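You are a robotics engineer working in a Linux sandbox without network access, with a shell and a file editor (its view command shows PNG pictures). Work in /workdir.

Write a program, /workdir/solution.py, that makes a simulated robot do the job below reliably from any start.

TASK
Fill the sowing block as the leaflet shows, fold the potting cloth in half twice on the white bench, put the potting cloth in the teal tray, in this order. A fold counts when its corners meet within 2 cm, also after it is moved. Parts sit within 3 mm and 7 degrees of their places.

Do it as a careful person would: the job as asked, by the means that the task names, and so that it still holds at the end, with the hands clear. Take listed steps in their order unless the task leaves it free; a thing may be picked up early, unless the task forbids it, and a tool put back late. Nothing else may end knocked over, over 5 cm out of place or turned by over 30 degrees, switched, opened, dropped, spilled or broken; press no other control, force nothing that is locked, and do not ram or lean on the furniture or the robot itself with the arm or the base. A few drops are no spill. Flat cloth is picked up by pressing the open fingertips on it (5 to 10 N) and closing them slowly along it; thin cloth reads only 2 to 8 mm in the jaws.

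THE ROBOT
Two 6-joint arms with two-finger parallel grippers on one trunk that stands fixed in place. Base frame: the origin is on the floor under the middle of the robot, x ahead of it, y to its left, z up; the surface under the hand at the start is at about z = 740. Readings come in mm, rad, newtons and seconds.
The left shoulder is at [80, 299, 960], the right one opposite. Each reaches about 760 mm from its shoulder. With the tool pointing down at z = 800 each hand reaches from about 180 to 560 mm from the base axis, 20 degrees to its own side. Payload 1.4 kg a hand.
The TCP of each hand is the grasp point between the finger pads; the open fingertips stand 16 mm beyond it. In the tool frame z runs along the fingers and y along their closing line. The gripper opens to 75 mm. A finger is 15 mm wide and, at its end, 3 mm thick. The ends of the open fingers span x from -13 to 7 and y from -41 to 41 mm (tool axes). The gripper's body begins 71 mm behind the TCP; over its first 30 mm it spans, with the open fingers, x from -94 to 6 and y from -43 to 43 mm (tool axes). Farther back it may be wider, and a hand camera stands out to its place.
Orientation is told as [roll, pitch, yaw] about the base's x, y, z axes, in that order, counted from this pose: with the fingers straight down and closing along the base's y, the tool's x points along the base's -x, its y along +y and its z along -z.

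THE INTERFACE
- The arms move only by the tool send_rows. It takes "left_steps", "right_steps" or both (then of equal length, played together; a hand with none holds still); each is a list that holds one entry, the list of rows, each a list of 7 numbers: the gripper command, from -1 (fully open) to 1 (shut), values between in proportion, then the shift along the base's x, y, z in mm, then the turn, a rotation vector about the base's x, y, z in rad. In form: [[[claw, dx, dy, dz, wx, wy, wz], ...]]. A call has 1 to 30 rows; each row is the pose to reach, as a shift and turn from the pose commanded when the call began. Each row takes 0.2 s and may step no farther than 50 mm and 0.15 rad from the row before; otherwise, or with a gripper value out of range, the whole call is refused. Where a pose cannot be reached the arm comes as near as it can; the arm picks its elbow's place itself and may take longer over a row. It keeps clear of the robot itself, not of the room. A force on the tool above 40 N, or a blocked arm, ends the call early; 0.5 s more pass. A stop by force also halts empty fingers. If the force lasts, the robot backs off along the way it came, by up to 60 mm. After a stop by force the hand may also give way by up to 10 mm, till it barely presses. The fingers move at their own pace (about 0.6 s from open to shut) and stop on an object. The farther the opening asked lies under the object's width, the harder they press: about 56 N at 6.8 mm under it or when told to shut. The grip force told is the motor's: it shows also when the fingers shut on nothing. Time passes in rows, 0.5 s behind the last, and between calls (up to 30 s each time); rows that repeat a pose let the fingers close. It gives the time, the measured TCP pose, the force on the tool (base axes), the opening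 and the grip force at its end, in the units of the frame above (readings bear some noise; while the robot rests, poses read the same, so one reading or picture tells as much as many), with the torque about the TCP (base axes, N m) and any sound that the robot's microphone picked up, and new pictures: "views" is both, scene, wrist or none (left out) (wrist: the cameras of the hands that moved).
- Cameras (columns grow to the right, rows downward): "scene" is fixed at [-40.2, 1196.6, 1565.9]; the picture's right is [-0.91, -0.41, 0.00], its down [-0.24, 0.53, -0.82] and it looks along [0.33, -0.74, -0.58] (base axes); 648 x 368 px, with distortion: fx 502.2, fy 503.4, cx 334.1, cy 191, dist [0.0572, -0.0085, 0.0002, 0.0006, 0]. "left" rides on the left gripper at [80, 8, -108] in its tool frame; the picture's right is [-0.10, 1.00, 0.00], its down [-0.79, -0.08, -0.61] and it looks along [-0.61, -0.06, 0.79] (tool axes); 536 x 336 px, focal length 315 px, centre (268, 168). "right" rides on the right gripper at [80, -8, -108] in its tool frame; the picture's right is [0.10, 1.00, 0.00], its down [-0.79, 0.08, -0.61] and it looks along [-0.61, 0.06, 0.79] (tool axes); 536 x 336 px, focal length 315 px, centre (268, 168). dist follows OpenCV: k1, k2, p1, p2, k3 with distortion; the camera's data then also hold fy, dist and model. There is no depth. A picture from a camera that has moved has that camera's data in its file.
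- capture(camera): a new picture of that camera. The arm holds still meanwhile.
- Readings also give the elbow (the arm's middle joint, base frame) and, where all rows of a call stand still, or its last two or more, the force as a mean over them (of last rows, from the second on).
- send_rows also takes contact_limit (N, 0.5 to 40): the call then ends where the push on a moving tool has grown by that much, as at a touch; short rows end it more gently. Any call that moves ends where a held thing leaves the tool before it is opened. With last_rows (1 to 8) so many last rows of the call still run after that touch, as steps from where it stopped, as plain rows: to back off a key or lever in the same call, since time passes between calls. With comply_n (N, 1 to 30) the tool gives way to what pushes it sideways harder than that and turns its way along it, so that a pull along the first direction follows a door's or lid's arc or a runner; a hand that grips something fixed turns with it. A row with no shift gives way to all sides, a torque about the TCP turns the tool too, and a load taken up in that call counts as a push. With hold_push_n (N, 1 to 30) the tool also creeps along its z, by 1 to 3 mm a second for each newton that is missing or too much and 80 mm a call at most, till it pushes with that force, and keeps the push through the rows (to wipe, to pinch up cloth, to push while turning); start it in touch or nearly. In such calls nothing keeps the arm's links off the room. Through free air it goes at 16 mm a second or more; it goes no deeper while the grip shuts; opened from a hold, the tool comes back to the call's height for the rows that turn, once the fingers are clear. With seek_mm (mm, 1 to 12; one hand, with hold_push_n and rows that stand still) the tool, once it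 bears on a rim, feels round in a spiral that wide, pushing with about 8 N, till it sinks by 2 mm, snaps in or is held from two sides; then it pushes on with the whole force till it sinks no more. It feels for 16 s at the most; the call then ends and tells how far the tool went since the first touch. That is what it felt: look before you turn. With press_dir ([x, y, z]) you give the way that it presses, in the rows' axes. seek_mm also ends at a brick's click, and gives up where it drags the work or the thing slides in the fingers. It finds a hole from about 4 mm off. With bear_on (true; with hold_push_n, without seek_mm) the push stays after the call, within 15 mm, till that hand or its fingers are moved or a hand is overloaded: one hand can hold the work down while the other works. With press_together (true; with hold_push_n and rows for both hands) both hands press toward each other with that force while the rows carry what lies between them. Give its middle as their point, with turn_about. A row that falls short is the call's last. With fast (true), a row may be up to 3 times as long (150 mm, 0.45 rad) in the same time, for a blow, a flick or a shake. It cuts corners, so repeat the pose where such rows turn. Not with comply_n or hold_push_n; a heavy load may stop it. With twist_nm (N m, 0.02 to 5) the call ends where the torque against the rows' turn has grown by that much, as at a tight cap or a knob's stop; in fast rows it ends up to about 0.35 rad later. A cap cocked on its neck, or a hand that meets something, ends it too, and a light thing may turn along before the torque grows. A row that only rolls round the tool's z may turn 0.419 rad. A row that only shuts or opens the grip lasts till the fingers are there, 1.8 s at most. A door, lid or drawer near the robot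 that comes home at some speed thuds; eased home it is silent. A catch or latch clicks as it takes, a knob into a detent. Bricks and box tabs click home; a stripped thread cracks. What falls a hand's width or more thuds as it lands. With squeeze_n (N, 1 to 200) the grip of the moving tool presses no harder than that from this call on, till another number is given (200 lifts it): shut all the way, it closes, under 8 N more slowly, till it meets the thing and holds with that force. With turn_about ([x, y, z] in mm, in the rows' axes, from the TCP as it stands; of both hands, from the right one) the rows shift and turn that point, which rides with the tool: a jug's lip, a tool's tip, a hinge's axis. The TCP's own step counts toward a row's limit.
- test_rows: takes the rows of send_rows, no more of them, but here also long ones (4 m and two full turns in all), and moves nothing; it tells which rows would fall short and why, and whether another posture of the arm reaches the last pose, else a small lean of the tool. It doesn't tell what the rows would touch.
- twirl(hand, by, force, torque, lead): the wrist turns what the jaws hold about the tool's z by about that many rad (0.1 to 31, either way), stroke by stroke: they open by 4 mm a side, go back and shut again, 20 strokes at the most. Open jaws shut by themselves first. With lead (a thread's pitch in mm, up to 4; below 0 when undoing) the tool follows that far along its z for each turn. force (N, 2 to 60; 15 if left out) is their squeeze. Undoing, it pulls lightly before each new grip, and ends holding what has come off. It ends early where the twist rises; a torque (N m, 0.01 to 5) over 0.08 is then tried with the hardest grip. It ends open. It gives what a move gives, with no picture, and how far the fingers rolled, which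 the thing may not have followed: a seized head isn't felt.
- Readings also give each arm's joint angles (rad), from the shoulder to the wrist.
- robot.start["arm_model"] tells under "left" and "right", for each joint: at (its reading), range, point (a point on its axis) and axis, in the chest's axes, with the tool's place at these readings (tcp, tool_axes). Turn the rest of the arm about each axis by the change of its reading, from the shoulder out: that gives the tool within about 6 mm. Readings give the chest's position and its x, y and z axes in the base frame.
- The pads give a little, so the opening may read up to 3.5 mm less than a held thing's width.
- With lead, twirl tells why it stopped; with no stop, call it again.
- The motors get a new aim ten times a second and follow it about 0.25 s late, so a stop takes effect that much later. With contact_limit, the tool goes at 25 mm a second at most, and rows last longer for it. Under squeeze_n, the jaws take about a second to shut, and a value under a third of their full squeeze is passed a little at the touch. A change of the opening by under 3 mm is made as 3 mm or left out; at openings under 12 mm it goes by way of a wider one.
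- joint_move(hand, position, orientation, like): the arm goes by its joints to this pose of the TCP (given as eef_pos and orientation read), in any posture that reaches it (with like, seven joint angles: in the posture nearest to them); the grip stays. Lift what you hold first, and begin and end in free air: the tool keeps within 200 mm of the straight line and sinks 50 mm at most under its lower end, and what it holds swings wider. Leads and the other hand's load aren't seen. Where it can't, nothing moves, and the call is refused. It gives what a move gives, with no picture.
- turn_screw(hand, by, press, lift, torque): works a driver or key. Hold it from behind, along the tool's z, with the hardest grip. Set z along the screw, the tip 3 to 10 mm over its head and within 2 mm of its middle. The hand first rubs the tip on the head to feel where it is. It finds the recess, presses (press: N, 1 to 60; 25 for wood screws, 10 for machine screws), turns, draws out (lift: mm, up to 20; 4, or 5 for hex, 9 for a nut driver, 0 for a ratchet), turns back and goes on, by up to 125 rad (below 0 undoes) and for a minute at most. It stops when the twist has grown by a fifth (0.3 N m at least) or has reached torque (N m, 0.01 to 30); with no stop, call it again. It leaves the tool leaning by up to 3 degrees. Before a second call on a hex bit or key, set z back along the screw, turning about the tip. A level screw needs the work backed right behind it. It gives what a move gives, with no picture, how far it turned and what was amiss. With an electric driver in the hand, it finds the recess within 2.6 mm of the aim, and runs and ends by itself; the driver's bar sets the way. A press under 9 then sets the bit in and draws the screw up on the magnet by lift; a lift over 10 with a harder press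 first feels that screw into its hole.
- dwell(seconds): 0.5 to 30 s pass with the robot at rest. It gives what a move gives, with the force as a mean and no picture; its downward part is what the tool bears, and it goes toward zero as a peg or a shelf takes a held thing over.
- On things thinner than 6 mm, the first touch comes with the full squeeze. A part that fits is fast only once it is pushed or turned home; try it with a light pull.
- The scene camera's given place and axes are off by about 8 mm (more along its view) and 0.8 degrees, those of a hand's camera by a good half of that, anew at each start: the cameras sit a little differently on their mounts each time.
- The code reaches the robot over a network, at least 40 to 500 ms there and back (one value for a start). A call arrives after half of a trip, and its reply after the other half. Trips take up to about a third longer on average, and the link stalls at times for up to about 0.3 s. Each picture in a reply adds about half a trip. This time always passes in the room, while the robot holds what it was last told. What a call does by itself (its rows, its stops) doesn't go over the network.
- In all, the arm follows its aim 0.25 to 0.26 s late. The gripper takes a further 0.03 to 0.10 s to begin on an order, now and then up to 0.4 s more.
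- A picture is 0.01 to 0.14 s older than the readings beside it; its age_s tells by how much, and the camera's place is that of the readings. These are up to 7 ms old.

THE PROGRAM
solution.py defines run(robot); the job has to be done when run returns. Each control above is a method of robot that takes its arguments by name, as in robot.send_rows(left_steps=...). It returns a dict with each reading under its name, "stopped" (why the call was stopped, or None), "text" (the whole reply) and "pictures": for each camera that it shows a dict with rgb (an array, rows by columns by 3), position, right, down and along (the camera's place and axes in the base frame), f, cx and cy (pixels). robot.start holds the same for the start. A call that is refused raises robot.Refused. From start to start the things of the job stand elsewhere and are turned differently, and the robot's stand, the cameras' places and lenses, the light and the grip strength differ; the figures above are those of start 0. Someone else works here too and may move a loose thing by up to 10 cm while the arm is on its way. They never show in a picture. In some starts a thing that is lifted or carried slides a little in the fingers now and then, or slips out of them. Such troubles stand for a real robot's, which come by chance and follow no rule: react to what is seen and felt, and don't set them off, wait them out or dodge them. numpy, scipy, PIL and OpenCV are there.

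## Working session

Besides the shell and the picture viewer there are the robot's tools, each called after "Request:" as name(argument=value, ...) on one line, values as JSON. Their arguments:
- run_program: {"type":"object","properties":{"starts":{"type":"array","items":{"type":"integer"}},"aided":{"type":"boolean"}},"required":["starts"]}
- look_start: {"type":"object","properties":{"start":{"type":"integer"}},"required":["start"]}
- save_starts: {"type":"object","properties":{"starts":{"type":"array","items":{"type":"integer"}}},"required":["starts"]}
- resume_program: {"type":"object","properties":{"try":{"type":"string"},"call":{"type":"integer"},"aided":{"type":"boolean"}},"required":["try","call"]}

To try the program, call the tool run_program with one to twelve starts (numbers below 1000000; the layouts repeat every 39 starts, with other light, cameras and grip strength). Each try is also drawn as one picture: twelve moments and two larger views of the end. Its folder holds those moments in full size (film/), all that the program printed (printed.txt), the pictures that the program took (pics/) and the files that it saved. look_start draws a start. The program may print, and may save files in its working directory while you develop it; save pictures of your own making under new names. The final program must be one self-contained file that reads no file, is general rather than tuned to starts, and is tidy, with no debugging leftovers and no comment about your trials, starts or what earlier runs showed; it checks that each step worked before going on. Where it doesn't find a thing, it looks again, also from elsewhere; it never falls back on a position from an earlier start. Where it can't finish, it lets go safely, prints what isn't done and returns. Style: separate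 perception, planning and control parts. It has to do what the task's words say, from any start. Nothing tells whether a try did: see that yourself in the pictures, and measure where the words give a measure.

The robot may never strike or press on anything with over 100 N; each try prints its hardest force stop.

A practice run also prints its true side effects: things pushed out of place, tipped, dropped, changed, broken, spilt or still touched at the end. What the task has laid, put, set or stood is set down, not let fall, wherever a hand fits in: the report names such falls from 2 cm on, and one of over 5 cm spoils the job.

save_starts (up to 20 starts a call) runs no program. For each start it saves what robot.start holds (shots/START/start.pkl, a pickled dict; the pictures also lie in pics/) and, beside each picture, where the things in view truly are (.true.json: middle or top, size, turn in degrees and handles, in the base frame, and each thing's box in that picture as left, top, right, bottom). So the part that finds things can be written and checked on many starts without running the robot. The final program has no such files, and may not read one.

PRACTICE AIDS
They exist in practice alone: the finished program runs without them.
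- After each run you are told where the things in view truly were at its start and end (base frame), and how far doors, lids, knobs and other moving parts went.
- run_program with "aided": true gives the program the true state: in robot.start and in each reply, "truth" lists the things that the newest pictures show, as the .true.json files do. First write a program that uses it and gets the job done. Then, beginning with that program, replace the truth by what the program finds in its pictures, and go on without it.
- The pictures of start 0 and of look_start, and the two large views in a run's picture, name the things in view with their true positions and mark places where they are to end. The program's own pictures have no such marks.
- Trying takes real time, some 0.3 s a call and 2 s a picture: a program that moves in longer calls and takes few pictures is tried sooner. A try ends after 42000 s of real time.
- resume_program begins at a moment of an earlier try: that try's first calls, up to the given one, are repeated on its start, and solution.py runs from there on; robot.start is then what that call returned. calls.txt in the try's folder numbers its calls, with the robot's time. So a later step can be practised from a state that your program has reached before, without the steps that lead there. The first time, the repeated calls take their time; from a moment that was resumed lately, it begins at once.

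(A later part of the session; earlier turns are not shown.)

```bash
cd /workdir/dev; cat sp.py; cat y1.py; cat cw.py; cat build.sh
```

```text
"""sp.py RUN [tags]: corners relative to c2, in the packet's axes"""
import sys,glob,re,numpy as np
tags=(sys.argv[2] if len(sys.argv)>2 else 'fold,tray').split(',')
for d in sorted(glob.glob(f'/workdir/runs/{sys.argv[1]}_start*'),key=lambda d:int(d.split('start')[-1])):
    L=open(d+'/log.txt').read().split('\n'); out=[]; rows=[]; g=''
    for i,l in enumerate(L):
        m=re.search(r'SHOT (\w+) \d+ (\S+ \S+ \S+ \S+) top (\d+) g (\S+) (\S+)',l)
        if m: rows.append([m[1],np.array([c.split(',') for c in m[2].split()],float),m[3],m[4],m[5],None,None])
        m=re.search(r'RESULT ([OSP]) \w+ \d+ at \S+ \S+ (\S+)',l)
        if m: rows[-1][5:]=m[1],float(m[2])
    for i,(tag,C,top,gl,gr,kind,yaw) in enumerate(rows):
        if tag=='pinched': out.append(f'g{gl}/{gr}')
        if tag=='gripped': out.append(f'G{gr}')
        if tag not in tags or kind=='S' or np.linalg.norm(C[0]-C[2])>90: continue
        if yaw is None: yaw=next((r[6] for r in rows[i:] if r[5]=='P'),0)
        a=np.radians(yaw); R=np.array([[np.cos(a),-np.sin(a),0],[np.sin(a),np.cos(a),0],[0,0,1]]); D=(C-C[2])@R
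        sp=np.linalg.norm(C[:,None]-C,axis=2).max(); h=np.linalg.norm((C[:,None]-C)[...,:2],axis=2).max()
        out.append(f'{tag} {sp:.0f}/{h:.0f} '+' '.join('%d,%d,%d'%tuple(np.round(D[k])) for k in (0,3,1)))
    print(d.split('start')[-1].ljust(4),' | '.join(out))
ints=lambda a:' '.join('%d'%round(v) if v==v else '-' for v in np.ravel(a))
_run=run
def run(robot):
    global SHOT
    LIMIT[0]=3500; robot=Recorder(robot); T=robot.T; box=[]; init=Folding.__init__
    def keep(s,w): init(s,w); box.append(s)
    Folding.__init__=keep
    def shot(tag):
        F=box[0]; W=F.workplace; n=_CLOCK[0]
        if tag=='start': pickle.dump(dict(start=robot.start,block=W.block,rigs={a.side:(a.rig.errors,a.rig.mount) for a in W.body.arms}),open('cal.pkl','wb'))
        if 'potting cloth' not in T: return say('SHOT-',tag,n,'g',W.left.gap,W.right.gap)
        if tag in('setback','fold','patted'): robot.capture(camera='scene')
        t=T['potting cloth']; C=np.array(t['own_corners'])
        say('SHOT',tag,n,' '.join('%d,%d,%d'%tuple(c-[0,0,740]) for c in C),'top',int(t['top_z']-740),'g',W.left.gap,W.right.gap)
        if tag in('start','slid','fold','tray'):
            c=F.cloth; D=apply(np.linalg.inv(c.frame),C)[:,:2]; kind={Cloth.OPEN:'O',Cloth.STRIP:'S',Cloth.PACKET:'P'}[c.outline]
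            d=lambda i,j:np.linalg.norm(C[i]-C[j]); sp=0 if kind=='O' else max(d(0,3),d(1,2)) if kind=='S' else max(d(i,j) for i in range(4) for j in range(4))
            say('RESULT',kind,tag,round(sp),'at',ints(place_of(c.frame)/[1,1,DEG]),'|',' '.join('%d,%d'%tuple(np.round(p)) for p in D)); say('OFFS',kind,' | '.join(map(ints,c.offsets.reshape(4,5))))
    SHOT=shot; _run(robot); say('END')
FARM={16:(309.1,319.4),55:(306.4,332.4),94:(301.1,256.2),133:(279.7,277.1),172:(293.9,264.8),211:(303.7,253.7),250:(324.6,272.0)}
ints=lambda a:' '.join('%d'%round(v) if v==v else '-' for v in np.ravel(a))
def setup(robot):
    global SHOT
    robot,W=begin(robot); F=Folding(W); T=robot.T; F.robot=robot
    F.number=next((k for k,v in FARM.items() if np.abs(np.array(robot.start['left_eef_pos'][:2])-v).max()<1.5),W.number)
    W.places={p:pose_of([*T[p.name]['centre'][:2],BENCH]) for p in PARTS if p.name in T}; init=Site.__init__
    def site(s,*a):
        init(s,*a); s.boxes['block']=(s.boxes['block'][0],np.r_[Block.HALF,15]); s.boxes.update({p.name:(P,np.array([16,16,80])) for p,P in W.places.items() if P[1,3]<260})
    Site.__init__=site
    def shot(tag):
        W.body.read(robot.dwell(seconds=.5)); robot.capture(camera='scene'); t=T['potting cloth']; C=np.array(t['own_corners']); n=_CLOCK[0]
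        if tag in('gathered','pinched','hang','laid','gripped','in','beak','under','over','press','push'):
            for a in W.body.arms: robot.capture(camera=a.side)
        say('SHOT',tag,n,' '.join('%d,%d,%d'%tuple(c-[0,0,740]) for c in C),'top',int(t['top_z']-740),'g',W.left.gap,W.right.gap)
        if tag in('start','slid','fold','tray'):
            c=F.cloth; D=apply(np.linalg.inv(c.frame),C)[:,:2]; kind={Cloth.OPEN:'O',Cloth.STRIP:'S',Cloth.PACKET:'P'}[c.outline]
            d=lambda i,j:np.linalg.norm(C[i]-C[j]); sp=0 if kind=='O' else max(d(0,3),d(1,2)) if kind=='S' else max(d(i,j) for i in range(4) for j in range(4))
            say('RESULT',kind,tag,round(sp),'at',ints(place_of(c.frame)/[1,1,DEG]),'|',' '.join('%d,%d'%tuple(np.round(p)) for p in D)); say('OFFS',kind,' | '.join(map(ints,c.offsets.reshape(4,5))))
    SHOT=shot; return F
def run(robot):
    F=setup(robot); v=dict(V.get(F.number,{})); say('RESULT',v); vary(F,v)
    try: F.fold_once(); F.fold_again(); F.put_away()
    except Exception: say('RESULT FAILED',traceback.format_exc()[-300:]); SHOT('end')
#!/bin/bash
# build.sh [experiment.py] : dev build with recorder;  build.sh final : tidy build
cd /workdir
if [ "$1" = final ]; then cat src/*.py | grep -v '# DEV$' > solution.py; else
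cat src/*.py dev/devhead.py > dev/lib.py
if [ -n "$1" ]; then (cd dev; cat lib.py cals.py "$@") > solution.py; else cat dev/lib.py dev/devrun.py > solution.py; fi; fi
python3 -m py_compile solution.py
```

```bash
cd /workdir/dev; cat t83.py; python3 t83.py 095_77 start fold 2>&1 | cut -c1-170 | head -40; python3 t83.py 095_82 start fold 2>&1 | cut -c1-170 | head -40
```

```text
"""t83.py RUN_start tagA tagB: corner track between two tags (c0,c3,c1 relative to c2)"""
from common import *; import re,sys
run=sys.argv[1].replace('_','_start'); L=calls(run); log=open(f'/workdir/runs/{run}/log.txt').read()
f=lambda t:int(re.findall(rf'SHOT {t.split(":")[0]} (\d+)',log)[int((t+':-1').split(':')[1])])
last=None
for i in range(f(sys.argv[2]),f(sys.argv[3])+1):
    nm,k,r=L[i]; t=[x for x in r.get('truth',[]) if x['name']=='potting cloth']
    if t and nm=='send_rows':
        C=np.array(t[0]['own_corners'])-[0,0,740]; g=(r['left_finger_gap'],r['right_finger_gap'])
        if last is None or np.abs(C-last).max()>1 or g!=lg: print(i,' '.join('%d,%d,%d'%tuple(c) for c in C),'top',t[0]['top_z']-740,g,np.round(r['left_eef_pos']).astype(int),np.round(r['right_eef_pos']).astype(int),np.round(r['left_contact_force']),np.round(r['right_contact_force']))
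        last=C; lg=g
449 305,130,2 319,-194,1 662,-185,1 648,139,1 top 2.0 (0.0, 0.0) [271 524 980] [ 268 -516  978] [-1.  1. -0.] [-0.  1. -2.]
450 305,130,2 319,-194,1 662,-185,1 648,139,1 top 2.0 (44.0, 0.0) [479 140 865] [ 268 -516  978] [-1.  1.  1.] [ 0. -1.  0.]
451 305,130,2 319,-194,1 662,-185,1 648,139,1 top 2.0 (44.0, 44.9) [480 140 865] [ 496 -200  868] [-2.  1.  1.] [-1. -1. -0.]
459 305,129,2 321,-195,1 662,-185,1 648,139,1 top 2.0 (44.0, 43.0) [481  98 759] [ 493 -156  761] [-1.  0.  3.] [-1.  0.  2.]
460 305,129,2 321,-195,1 662,-185,1 648,139,1 top 2.0 (43.8, 43.0) [480  98 757] [ 492 -156  758] [-1. -0. 15.] [ 2.  1. 14.]
461 340,139,2 333,-185,1 649,-183,1 630,140,1 top 17.0 (16.5, 16.9) [480  98 757] [ 492 -156  758] [-0. -1. 14.] [-0.  0. 12.]
462 340,139,2 333,-185,1 649,-184,1 630,140,1 top 18.0 (18.9, 16.7) [482  95 760] [ 492 -154  762] [-5.  4.  1.] [-2. -0.  1.]
463 348,145,2 338,-178,1 645,-181,1 610,140,1 top 20.0 (2.4, 2.5) [483  94 760] [ 493 -154  761] [-0. -0.  1.] [ 0. -0.  1.]
464 348,145,2 338,-179,1 644,-181,1 611,140,1 top 28.0 (2.2, 2.5) [483  95 770] [ 493 -156  772] [-1. -0.  1.] [-1. -1. -1.]
465 511,156,61 516,-166,32 522,-186,32 530,134,51 top 203.0 (2.2, 2.5) [516  99 946] [ 523 -151  948] [-1.  0. -1.] [-5. -2. -3.]
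466 519,155,61 522,-167,33 529,-186,34 537,132,51 top 204.0 (2.2, 2.5) [521  99 946] [ 528 -151  950] [-1.  1. -1.] [2. 0. 1.]
467 428,155,1 463,-167,1 467,-186,1 441,136,1 top 28.0 (2.2, 2.5) [306  93 768] [ 308 -156  774] [ 0. -1.  1.] [0. 1. 2.]
468 428,154,1 463,-167,1 466,-186,1 442,135,1 top 30.0 (25.3, 24.5) [306  95 767] [ 306 -158  772] [ 1. -0.  0.] [ 1. -0. -0.]
469 429,154,1 463,-167,1 466,-186,1 444,135,1 top 17.0 (25.3, 24.5) [292 106 883] [ 297 -168  888] [ 0.  1. -2.] [ 1. -0. -2.]
471 429,154,1 463,-167,1 466,-186,1 444,135,1 top 17.0 (25.3, 0.0) [270 521 977] [ 378 -166  941] [-0. -1. -0.] [-1. -2.  0.]
481 429,154,1 463,-167,1 466,-186,1 444,135,1 top 17.0 (25.3, 75.0) [270 521 977] [338 -85 866] [ 0. -0.  0.] [0. 1. 0.]
488 429,154,1 463,-167,1 466,-186,1 444,135,1 top 17.0 (25.3, 74.9) [270 521 977] [339 -88 757] [-1.  0.  0.] [-0. -0.  8.]
489 328,33,1 644,-39,1 663,-42,1 351,41,1 top 17.0 (25.3, 74.8) [270 521 977] [ 536 -135  760] [-0. -1. -1.] [-5. -2.  8.]
490 329,23,1 649,-21,1 668,-21,1 351,33,1 top 17.0 (25.3, 74.8) [270 521 977] [ 551 -126  760] [-1. -1. -0.] [-4. -2.  7.]
491 329,23,1 649,-20,1 668,-21,1 351,33,1 top 17.0 (25.3, 74.9) [270 521 977] [ 551 -128  761] [-0. -0.  0.] [-5. -1.  2.]
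492 329,23,1 649,-20,1 668,-21,1 351,33,1 top 17.0 (25.3, 75.0) [270 521 977] [ 554 -129  866] [-1. -0. -0.] [-7. -2. -1.]
493 329,23,1 649,-20,1 668,-21,1 351,33,1 top 17.0 (25.3, 11.2) [270 521 977] [ 536 -165  894] [-0. -0.  0.] [2. 0. 0.]
496 329,23,1 649,-20,1 668,-21,1 351,33,1 top 17.0 (25.3, 0.0) [270 521 977] [ 325 -162  982] [-0. -0. -1.] [ 2.  0. -0.]
503 329,23,1 649,-20,1 668,-21,1 351,33,1 top 17.0 (47.3, 0.0) [376  42 865] [ 272 -520  980] [-1. -0.  0.] [ 1. -1.  0.]
504 329,23,1 649,-20,1 668,-21,1 351,33,1 top 17.0 (47.3, 43.8) [377  42 865] [ 341 -135  871] [-1.  0. -1.] [3. 1. 0.]
513 329,23,1 649,-20,1 668,-21,1 351,33,1 top 16.0 (47.3, 43.7) [373  17 768] [ 344 -107  771] [-0.  0.  1.] [-1. -1.  1.]
514 329,23,1 649,-20,1 668,-21,1 351,33,1 top 16.0 (47.3, 43.8) [373  17 768] [ 343 -107  771] [-0.  0.  0.] [ 2.  0. -0.]
516 329,22,1 649,-20,1 668,-21,1 352,32,1 top 16.0 (47.0, 43.7) [371  19 757] [ 341 -108  760] [ 0. -0. 16.] [ 0. -0. 15.]
517 320,-3,1 639,-20,1 656,-16,1 383,21,4 top 20.0 (2.7, 5.3) [387  15 757] [ 354 -111  759] [-3.  1. 18.] [-2.  1. 16.]
518 324,-1,1 639,-19,1 653,-10,1 383,21,5 top 21.0 (2.5, 2.1) [387  12 761] [ 354 -106  764] [0. 0. 0.] [1. 0. 1.]
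519 321,-3,1 640,-20,1 653,-10,1 386,22,20 top 36.0 (2.5, 2.1) [391  14 775] [ 361 -105  777] [-0. -0.  0.] [-0. -0. -1.]
520 191,-89,43 458,27,1 475,40,1 266,43,130 top 152.0 (2.5, 2.1) [274  34 884] [246 -80 897] [-2.  1. -1.] [ 1.  1. -1.]
521 306,-119,25 458,27,1 475,40,1 355,28,109 top 128.0 (2.5, 2.0) [365  20 863] [ 342 -102  870] [-1. -0. -0.] [-1.  0. -1.]
526 341,-70,21 458,27,1 475,40,1 406,29,66 top 83.0 (2.5, 2.0) [418  23 820] [ 426 -102  821] [-1.  1.  0.] [-3. -0. -1.]
531 359,-64,24 461,24,1 481,31,4 440,32,12 top 37.0 (2.5, 2.0) [452  27 765] [454 -94 769] [-2.  1.  1.] [-3. -1.  1.]
532 363,-51,23 462,24,1 481,35,1 438,20,33 top 33.0 (30.5, 30.4) [446  28 766] [454 -96 765] [ 1.  0. -0.] [ 3.  1. -0.]
533 382,-46,25 481,22,1 501,32,1 493,22,21 top 39.0 (30.5, 30.4) [496  30 769] [500 -99 764] [-2.  1.  0.] [-2. -1.  1.]
534 383,-46,24 480,22,0 500,32,0 498,30,17 top 39.0 (30.5, 30.2) [490  32 757] [498 -99 756] [ 2.  0. 16.] [-1. -1. 16.]
535 383,-45,24 481,22,1 500,32,1 497,30,18 top 38.0 (29.5, 30.4) [492  33 761] [ 500 -100  760] [ 4. -2. -2.] [-2. -0.  1.]
536 383,-45,24 481,22,1 500,31,1 507,28,19 top 38.0 (29.5, 30.4) [498  29 844] [502 -98 840] [-0.  0. -1.] [-4. -1. -2.]
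447 358,109,2 396,-212,1 737,-177,1 699,144,1 top 2.0 (0.0, 75.0) [269 520 982] [425 -77 866] [ 1. -0. -0.] [2. 0. 1.]
455 309,128,2 304,-196,1 647,-206,1 651,116,1 top 3.0 (0.0, 75.0) [269 520 982] [348 -64 758] [ 0. -0. -0.] [3. 0. 6.]
458 309,128,2 304,-196,1 647,-206,1 651,116,1 top 3.0 (0.0, 0.0) [269 520 982] [273  41 941] [0. 0. 1.] [-0.  0.  0.]
468 309,128,2 304,-196,1 647,-206,1 651,116,1 top 3.0 (45.0, 0.0) [476 116 872] [ 269 -519  980] [-1.  2.  0.] [ 0. -1.  0.]
469 309,128,2 304,-196,1 647,-206,1 651,116,1 top 3.0 (45.0, 43.9) [476 116 872] [ 478 -216  867] [-2.  1. -0.] [-4. -1. -1.]
476 310,129,2 304,-195,1 647,-206,1 650,118,1 top 2.0 (44.1, 43.9) [480  74 766] [ 476 -175  757] [-1.  1.  2.] [ 0. -0.  3.]
477 310,129,2 304,-195,1 647,-206,1 650,118,1 top 2.0 (43.9, 43.9) [478  75 762] [ 476 -176  756] [ 2. -1. 13.] [ 1.  1. 14.]
478 322,128,2 316,-195,1 632,-206,1 636,118,1 top 17.0 (17.2, 17.8) [476  75 762] [ 474 -176  756] [ 1. -2. 12.] [ 0.  1. 13.]
479 322,128,2 316,-195,1 632,-206,1 636,118,1 top 17.0 (16.9, 17.6) [477  74 767] [ 476 -176  757] [-2.  1.  0.] [-1. -1.  1.]
480 327,129,2 320,-195,1 627,-204,1 625,119,1 top 18.0 (2.5, 2.5) [478  75 767] [ 476 -176  758] [0. 1. 1.] [-0.  1. -0.]
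482 515,133,32 510,-191,37 519,-196,37 528,125,38 top 206.0 (2.5, 2.5) [522  94 956] [ 515 -166  946] [ 2. -1.  0.] [-2. -1. -1.]
483 519,134,32 518,-190,36 526,-194,36 534,127,38 top 206.0 (2.5, 2.5) [527  96 956] [ 520 -164  946] [-1.  1. -1.] [-3.  0. -1.]
484 460,133,1 459,-189,1 460,-196,3 456,126,3 top 25.0 (2.5, 2.5) [291  76 781] [ 304 -170  763] [-0.  0. -1.] [-0. -0.  2.]
485 459,133,1 459,-189,1 460,-196,3 456,126,3 top 18.0 (24.4, 24.4) [290  76 780] [ 303 -169  763] [-0.  0.  0.] [ 0. -1.  1.]
488 459,133,1 459,-189,1 460,-196,3 456,126,3 top 18.0 (24.4, 0.0) [271 520 978] [ 378 -163  896] [1. 1. 0.] [-1. -1.  0.]
498 459,133,1 459,-189,1 460,-196,3 456,126,3 top 18.0 (24.4, 74.5) [271 520 978] [ 354 -125  868] [ 0. -0. -0.] [-0.  0.  0.]
506 350,64,1 656,-37,1 663,-37,3 356,58,3 top 18.0 (24.4, 74.5) [270 520 978] [ 560 -126  755] [ 0. -0. -0.] [-6. -2.  8.]
507 348,42,1 667,9,1 674,10,3 354,38,3 top 18.0 (24.4, 74.5) [270 520 978] [592 -98 755] [ 0.  1. -0.] [-3. -1.  8.]
508 347,42,1 667,11,1 674,12,3 354,38,3 top 18.0 (24.4, 74.5) [270 520 978] [593 -97 757] [-0. -0.  0.] [-6. -1.  1.]
510 347,42,1 667,11,1 674,12,3 354,38,3 top 18.0 (24.4, 47.5) [270 520 978] [ 432 -164  946] [-1.  0.  0.] [ 1.  0. -1.]
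515 347,42,1 667,11,1 674,12,3 354,38,3 top 18.0 (24.4, 0.0) [270 520 978] [486 -29 936] [-1.  1.  1.] [-0.  0. -0.]
522 347,42,1 667,11,1 674,12,3 354,38,3 top 18.0 (46.0, 0.0) [366  39 878] [ 272 -522  983] [0. 1. 1.] [ 1. -0.  0.]
523 347,42,1 667,11,1 674,12,3 354,38,3 top 18.0 (46.0, 43.9) [366  39 878] [ 358 -136  864] [-0. -1.  0.] [-0. -0.  0.]
534 377,34,1 663,7,1 670,8,3 376,33,16 top 28.0 (9.8, 3.4) [372  11 768] [ 375 -108  757] [-2.  0. 16.] [-3.  0. 15.]
535 376,34,1 663,7,1 670,8,3 366,35,19 top 28.0 (24.1, 3.4) [367  10 768] [ 375 -108  757] [ 0. -1. 14.] [-3.  0. 16.]
536 380,34,1 663,7,1 670,8,3 378,34,20 top 28.0 (7.6, 3.4) [373  11 768] [ 375 -109  757] [-2.  0. 15.] [-3.  1. 15.]
537 380,34,1 663,7,1 670,8,3 371,35,23 top 29.0 (24.4, 3.4) [368  10 768] [ 375 -109  757] [-0. -1. 14.] [-3.  0. 15.]
538 382,33,1 663,7,1 670,8,3 380,36,30 top 30.0 (2.9, 3.4) [373  10 768] [ 375 -109  757] [-2.  0. 15.] [-3.  0. 15.]
539 382,31,2 663,7,1 670,8,3 379,34,31 top 31.0 (2.9, 3.3) [374   5 775] [ 375 -106  760] [-0.  0.  1.] [ 2.  0. -2.]
540 384,32,15 663,8,1 669,8,3 382,35,45 top 45.0 (2.9, 3.1) [379   9 788] [ 381 -104  775] [-0. -0. -1.] [ 1.  1. -2.]
541 262,43,128 481,33,1 487,35,3 263,45,157 top 157.0 (2.9, 3.1) [255  16 899] [259 -98 882] [ 1. -1. -0.] [1. 0. 0.]
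542 355,39,104 481,33,1 487,35,3 360,41,134 top 134.0 (2.9, 3.1) [355  16 870] [ 349 -102  861] [-1.  1. -0.] [-4. -1.  0.]
547 418,29,66 481,33,1 487,35,3 426,32,94 top 94.0 (2.9, 3.1) [422   9 828] [ 428 -111  820] [-2.  1. -1.] [-2. -1.  1.]
552 453,29,13 481,33,1 486,36,2 465,32,40 top 40.0 (2.9, 3.1) [480  22 770] [ 456 -107  772] [-7.  3.  2.] [4. 1. 1.]
553 443,26,21 479,34,1 485,36,3 458,28,36 top 36.0 (30.3, 30.4) [446  13 773] [ 450 -109  765] [ 4. -3.  0.] [-0.  0. -0.]
554 488,33,9 479,34,1 485,36,2 491,33,8 top 28.0 (30.3, 30.4) [504  17 775] [ 497 -109  764] [-6.  3.  1.] [-0. -0.  0.]
555 485,36,2 478,35,0 483,37,1 489,34,1 top 28.0 (30.1, 30.4) [498  20 763] [ 495 -111  757] [-2.  1. 15.] [ 1.  1. 16.]
556 481,38,3 476,35,0 481,37,1 486,34,2 top 28.0 (30.3, 30.4) [493  18 770] [ 496 -110  761] [-2.  1.  0.] [-0. -0. -1.]
557 482,37,14 478,34,1 484,36,3 488,32,11 top 28.0 (30.3, 30.4) [510  20 851] [ 498 -108  840] [ 6. -2.  0.] [ 4.  1. -1.]
559 482,37,14 478,34,1 484,36,3 488,32,11 top 28.0 (30.3, 0.0) [272 520 983] [434 -97 897] [1. 2. 0.] [ 0. -0. -1.]
```

```bash
cd /workdir; df -h . | tail -1; nproc
```

```text
/dev/vda        252G  8.3G   73G  11% /
2
```

```bash
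cd /workdir/dev; for f in t74 t82 t84 t85 t86 t87 t89 t90; do echo "--- $f"; head -3 $f.py | cut -c1-200; done; cat t87.py; python3 t87.py 095 2>&1 | cut -c1-220
```

```text
--- t74
"""t74.py RUNS : where the left fingers stood relative to the true corners at the first flip press, and the outcome"""
from common import *; import re,sys,glob,os
os.chdir('/tmp'); sys.path.insert(0,'/workdir/dev'); from lib import *
--- t82
import sys; from fake import *
for n in (8,19,23,16):
    l=LAY[n]; t=l['tray'] or [494,-320,-90]; r=Fake(n); W=S.Workplace(r); block=S.pose_of([*l['block'][:2],768],S.about(2,l['block'][2]*S.DEG))
--- t84
"""fold-1 pinch: fingertips in the cloth's true frame, and the draw-in"""
from common import *; import re,sys,glob,os
os.chdir('/tmp'); sys.path.insert(0,'/workdir/dev'); from lib import *
--- t85
"""t85.py RUN_start: calls around the first fold's pinch"""
from common import *; import re,sys
for run in sys.argv[1:]:
--- t86
"""fold-1 result against the pinch offsets"""
import json,re,sys,numpy as np
rows=json.load(open('t84.json')); X=[];Y=[]
--- t87
"""flip: gaps of the closings, corners at press (c3-c0) and after the pinch (heights over the left TCP), result"""
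from common import *; import re,sys,glob
for R in sys.argv[1].split(','):
--- t89
"""best shift of the top pair"""
import subprocess,sys,re,numpy as np
D={'fold':[],'tray':[]}
--- t90
"""t90.py RUN_start,... tags: both wrist pictures at these tags"""
from common import *; import re,sys
ims=[]
"""flip: gaps of the closings, corners at press (c3-c0) and after the pinch (heights over the left TCP), result"""
from common import *; import re,sys,glob
for R in sys.argv[1].split(','):
  for d in sorted(glob.glob(f'/workdir/runs/{R}_start*'),key=lambda d:int(d.split('start')[-1])):
    log=open(d+'/log.txt').read(); m=re.search(r'SHOT press (\d+) (\S+ \S+ \S+ \S+).*?SHOT pinched (\d+) (\S+ \S+ \S+ \S+).*?RESULT P fold (\d+) at [^|]*\| ([^\n]*)',log,re.S)
    if not m: continue
    P=lambda s:np.array([c.split(',') for c in s.split()],float); A,B,E=P(m[2]),P(m[4]),P(m[6]); L=calls(d.split('/')[-1])
    g=re.findall(r'pinch \[(.*?)\]',m[0]); e,e0=(next(np.array(r['left_eef_pos'])-[0,0,740] for _,_,r in L[int(n)::-1] if 'left_eef_pos' in r) for n in (m[3],m[1]))
    f=lambda v:','.join('%3.0f'%x for x in v)
    print(R,d.split('start')[-1].ljust(3),'c0@',f((A[0]-e0)[:2]),'c3-c0',f((A[3]-A[0])[:2]),'| c0',f(B[0]-e),'c3',f(B[3]-e),'|',m[5],f(E[0]-E[2]),' ',f(E[3]-E[2]),'|',' > '.join(x.replace(', ','/') for x in g))
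095 41  c0@  -9, 18 c3-c0   5, -4 | c0   4, 18,-25 c3   3, 13,-21 | 13  -2,  3     2, -4 | 4.8/8.7 > 4.8/8.5 > 4.8/4.8
095 66  c0@ -15,  3 c3-c0   9, -3 | c0   3,  3,-16 c3   2,  3, 13 | 24 -10,  3    10, -9 | 8.2/6.8 > 7.5/3.4 > 4.8/3.4
095 68  c0@ -17, 12 c3-c0   6, -6 | c0  -3,  8,-18 c3  -4,  4,-13 | 14   1, -1     4, -5 | 4.0/3.4
095 73  c0@ -12, 13 c3-c0   5, -5 | c0   4,  9,-19 c3   3,  5,-14 | 21  -8,  6     0, -4 | 5.7/3.5
095 74  c0@ -18,  5 c3-c0   5, -4 | c0  -2,  4,-14 c3  -2,  1, -9 | 18   2,  0     5, -7 | 6.4/4.2 > 5.5/4.2
095 75  c0@ -13, 13 c3-c0   3, -7 | c0  -2,  6,-15 c3  -4,  2,-12 | 16   5, -5     7, -7 | 5.0/3.5
095 76  c0@ -12, 13 c3-c0   6, -4 | c0   3, 11,-22 c3   3,  7,-18 | 14   0,  2     4, -5 | 4.3/5.0
095 77  c0@ -42,  3 c3-c0  23, 10 | c0 -70,-17,-34 c3  -5,  8,-15 | 144 -102,-95     8, -2 | 2.7/5.3
095 82  c0@  -8, 29 c3-c0   6, -4 | c0   5, 23,-33 c3   3, 26, -3 | 14  -2,  0     4, -4 | 9.8/3.4 > 7.6/3.4 > 2.9/3.4
095 84  c0@ -17, 18 c3-c0   6, -3 | c0  -2, 21,-22 c3  -2, 15,-19 | 18   6,  2    12, -8 | 4.3/7.7 > 4.3/7.4 > 4.3/7.8
095 85  c0@ -12, 14 c3-c0   4, -4 | c0   5, 12,-22 c3   4,  4,-19 | 17   0,  5     1, -2 | 7.3/4.0 > 3.8/4.0
095 88  c0@ -19, 17 c3-c0   7, -4 | c0  -2, 13,-18 c3  -5,  3, 16 | 35 -12, 14     1,  3 | 5.3/8.7 > 5.3/11.4 > 5.3/12.2
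```

```bash
cd /workdir; cat src/60_control.py; cat dev/mkres.py; cat dev/p1.py; ls -la runs/095_start77/log.pkl
```

```text
# ======================================================================================================
# Control
# ======================================================================================================

class Arm:
    """One arm's readings and commands. The command leads the wanted joints by the lag that friction causes.

    The load is a list of hulls in the tool frame.
    """

    FRICTION = np.array([1.5, 4.0, 2.0, 0.7, 1.0, 1.2]) / 1000
    STIFFNESS = np.array([80.0, 80.0, 80.0, 12.0, 12.0, 12.0]) * 1000

    def __init__(self, start, side):
        self.side, self.rig = side, Rig(start, side)
        self.kinematics = self.rig.kinematics
        self.touching = True
        self.read(start)
        self.take_stock()
        self.opening, self.load = self.gap, []

    def read(self, reply):
        self.joints = self.kinematics.inverse(read_pose(reply, self.side))
        self.gap = reply[self.side + "_finger_gap"]
        self.force = np.array(reply[self.side + "_contact_force"])
        if not self.touching:
            self.lag = self.command - self.joints

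    def take_stock(self):
        """Go on from where the arm stands, as the robot does after a call that ended early."""
        self.command, self.lag, self.drift = self.joints, np.zeros(6), np.zeros(6)

    @property
    def pose(self):
        return self.rig.tool(self.joints)

    @property
    def balls(self):
        return arm_balls(self.kinematics, self.joints)

    @property
    def wanted(self):
        return self.command - self.lag

    @property
    def goal(self):
        return self.rig.tool(self.wanted)

    def bearing(self, joints, force):
        """How far the soft joints must be led past their values for the fingertips to press down with a force."""
        def height(values):
            return apply(self.kinematics.forward(values), Hand.TIP * UP)[..., 2]

        return force * (height(joints)[..., None] - height(joints[..., None, :] + 1e-4 * np.eye(6))) / 1e-4 / self.STIFFNESS

    def rows(self, commands, gaps):
        origin = self.kinematics.forward(self.command)
        return [[float(np.clip(1 - 2 * gap / Hand.OPEN, -1, 1)), *map(float, twist_between(origin, pose))]
                for pose, gap in zip(self.kinematics.forward(commands), gaps)]


class Body:
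    """Moves the arms and takes their pictures."""

    def __init__(self, robot):
        self.robot = robot
        self.left, self.right = self.arms = Arm(robot.start, "left"), Arm(robot.start, "right")

    def other(self, arm):
        return self.right if arm is self.left else self.left

    def read(self, reply):
        for arm in self.arms:
            arm.read(reply)
        return reply

    @staticmethod
    def in_rows(ways):
        """The ways at one length, with joint values put in where a step is too long for a row."""
        count = max(len(way) for way in ways.values())
        full = np.array([np.r_[[arm.wanted], way, np.repeat(way[-1:], count - len(way), 0)] for arm, way in ways.items()])
        poses = np.array([arm.kinematics.forward(way + arm.lag) for arm, way in zip(ways, full)])
        steps = twist_between(poses[:, :-1].reshape(-1, 4, 4), poses[:, 1:].reshape(-1, 4, 4)).reshape(len(ways), count, 2, 3)
        parts = (np.linalg.norm(steps, axis=3) / [44, 0.135]).max((0, 2)).astype(int) + 1
        full = np.concatenate([np.linspace(full[:, k], full[:, k + 1], part + 1)[1:] for k, part in enumerate(parts)])
        ways = {arm: full[:, k] for k, arm in enumerate(ways)}
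        return (ways, count) if len(full) == count else Body.in_rows(ways)

    def play(self, ways, gaps=None, rest=0, touching=False, **options):
        """Lead arms through wanted joint values while their fingers go evenly to new gaps.

        Tells whether all rows ran. In free air the lag is measured anew at the end.
        """
        ways, count = self.in_rows(ways)
        tracks = {}
        for arm, way in ways.items():
            way = np.r_[way, np.repeat(way[-1:], rest, 0)]
            ahead = way[np.minimum(np.arange(len(way)) + 1, len(way) - 1)] - np.r_[[arm.wanted], way[:-1]]
            lags = []
            for step in ahead:
                drift = np.where(np.abs(step) > 0.0004, np.sign(step), arm.drift)
                arm.lag, arm.drift = arm.lag + arm.FRICTION * (drift - arm.drift), drift
                lags.append(arm.lag)
            gap = (gaps or {}).get(arm, arm.opening)
            tracks[arm] = way + lags, np.interp(np.arange(1, len(way) + 1), [0, count], [arm.opening, gap])
        for first in range(0, count + rest, 30):
            part = {arm: (commands[first:first + 30], widths[first:first + 30]) for arm, (commands, widths) in tracks.items()}
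            steps = {arm.side + "_steps": [arm.rows(*part[arm])] for arm in part}
            reply = self.robot.send_rows(views="none", **steps, **options)
            for arm, (commands, widths) in part.items():
                arm.command, arm.opening, arm.touching = commands[-1], widths[-1], touching
            self.read(reply)
            if reply["stopped"] or "out of reach" in reply["text"]:
                for arm in part:
                    arm.take_stock()
                return False
        return True

    def allows(self, arm, poses):
        """Whether the robot finds these tool poses within its reach and clear of itself."""
        rows = arm.rows(arm.rig.joints_for(poses), [arm.opening] * len(poses))
        return "short" not in self.robot.test_rows(**{arm.side + "_steps": [rows]})["text"]

    def follow_all(self, courses, step=30.0, gaps=None, **options):
        """Move tools in straight lines through equally many poses each, in step with each other."""
        stops = np.array([[arm.goal, *poses] for arm, poses in courses.items()])
        lines = np.concatenate([poses_between(stops[:, k], stops[:, k + 1], step) for k in range(stops.shape[1] - 1)])
        return self.play({arm: arm.rig.joints_for(lines[:, k]) for k, arm in enumerate(courses)}, gaps, **options)

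    def follow(self, arm, poses, step=30.0, **options):
        return self.follow_all({arm: poses}, step, **options)

    def travel(self, arm, joints, gap=None):
        """Go from one raised posture to another."""
        if np.abs(joints - arm.wanted).max() < 0.02 and gap in (None, arm.opening):
            return True
        way = high_way(arm.kinematics, arm.wanted, joints, arm.load, self.other(arm).balls)
        return self.play({arm: way}, None if gap is None else {arm: gap}, rest=1)

    def settle(self, arm, pose, point, across=0.6, upright=2.0, tries=6):
        """Correct the arm till a point that rides with the tool is where the pose puts it; tells whether it is.

        Small level misses are left to the wrist, whose friction throws the tool off least.
        """
        for _ in range(tries):
            miss = apply(arm.pose, point) - apply(pose, point)
            say('   settle',miss,twist_between(pose,arm.pose)[3:]/DEG)  # DEV
            if np.hypot(*miss[:2]) < across and abs(miss[2]) < upright:
                return True
            steps = np.eye(6)[3:5] * 0.001
            slopes = (apply(arm.rig.tool(arm.joints + steps), point) - apply(arm.pose, point)).T
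            turns = np.linalg.solve(slopes[:2], -0.85 * miss[:2])
            if abs(miss[2] + slopes[2] @ turns) < upright and np.abs(turns).max() < 25:
                self.play({arm: (arm.wanted + turns @ steps)[None]}, rest=1)
            else:
                self.follow(arm, [nudged(arm.pose, 0.8 * twist_between(arm.pose, pose))], 3.0, rest=1)
        return False

    def grip(self, arm, gap, force=200):
        """Open or shut the fingers, and tell the gap that they reach."""
        self.play({arm: arm.wanted[None]}, {arm: gap}, rest=1, touching=True, squeeze_n=force)
        return arm.gap

    def look(self, arm):
        """A picture taken at rest."""
        for _ in range(3):
            before = arm.pose
            self.read(self.robot.dwell(seconds=0.5))
            if np.abs(twist_between(before, arm.pose) * [1, 1, 1, 150, 150, 150]).max() < 1.0:
                break
        other = [centre + radius * grid_of(*[[-1, 1]] * 3) for centre, radius in zip(*self.other(arm).balls)]
        return View(self.robot.capture(camera=arm.side)["pictures"][arm.side], arm.rig, arm.joints, arm.gap, arm.load, other)
"""mkres.py 084_69: dev/resdata.py with resume(robot) -> recorder, workplace"""
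import sys,pickle,os,numpy as np
run,n=sys.argv[1].split('_'); d=f'/workdir/runs/{run}_start{n}'; c=pickle.load(open(d+'/cal.pkl','rb'))
st=c.get('start') or pickle.load(open(f'/workdir/shots/{n}/start.pkl','rb'))
def plain(x):
    if isinstance(x,dict): return {k:plain(v) for k,v in x.items() if k not in('rgb','text','truth')}
    if isinstance(x,(list,tuple)): return [plain(v) for v in x]
    return x.tolist() if hasattr(x,'tolist') else x
open('/workdir/dev/resdata.py','w').write('START='+repr(plain(st))+'\nCAL='+repr(plain({k:c[k] for k in('block','rigs')}))+'''
def begin(robot):
    robot=Recorder(robot); st=dict(START); r=robot.dwell(seconds=.5); st.update({k:v for k,v in r.items() if k!='pictures'})
    for p in st['pictures'].values(): p['rgb']=np.full((336,536,3),128,np.uint8)
    robot.start=START; W=Workplace(robot); W.block=np.array(CAL['block']); W.number=None
    for a in W.body.arms:
        a.rig.errors,a.rig.mount=map(np.array,CAL['rigs'][a.side]); a.read(r); a.take_stock(); a.opening=a.gap
    return robot,W
''')
def run(robot):
    F=setup(robot); T=F.robot.T; F.workplace.places={}; L,R=F.arms; B=F.body
    def tell(t): F.robot.capture(camera='right'); F.robot.capture(camera='left'); print(t,ints(T['teal tray']['centre']),T['teal tray']['yaw'],'|',ints(np.array(T['potting cloth']['own_corners'])[1:2]),'|',ints(L.force),'|',ints(R.force),L.gap,ints(L.pose[:3,3]))
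    hold=Hand.on_tips(np.array([470,-478,750.]),about(2,-1*DEG)@about(1,np.pi))
    pull=Hand.on_tips(np.array([452,10,742.]),about(2,-80*DEG)@about(1,np.pi-.25))
    F.watch.unmoved=lambda *a:True
    F.hover({L:shifted(pull,np.outer([110,45],UP)),R:shifted(hold,np.outer([110,45],UP))},[44,30])
    B.follow(R,[hold],10,rest=1); B.grip(R,0); Press.onto(B,{L:pull},12).pinch_up(); B.grip(L,0)
    for k in range(2,9):
        B.follow_all({L:[shifted(pull,np.array([2,20,2])*k)],R:[shifted(hold,np.array([0,-10,0])*k)]},5,rest=1,touching=True); tell('pulled')
    B.follow_all({L:[shifted(pull,np.array([5,25,8]))],R:[hold]},5,rest=1,touching=True); B.grip(L,30); B.grip(R,30); F.back_off(); tell('off')
-rw-r--r-- 1 agent agent 87625433 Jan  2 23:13 runs/095_start77/log.pkl
```

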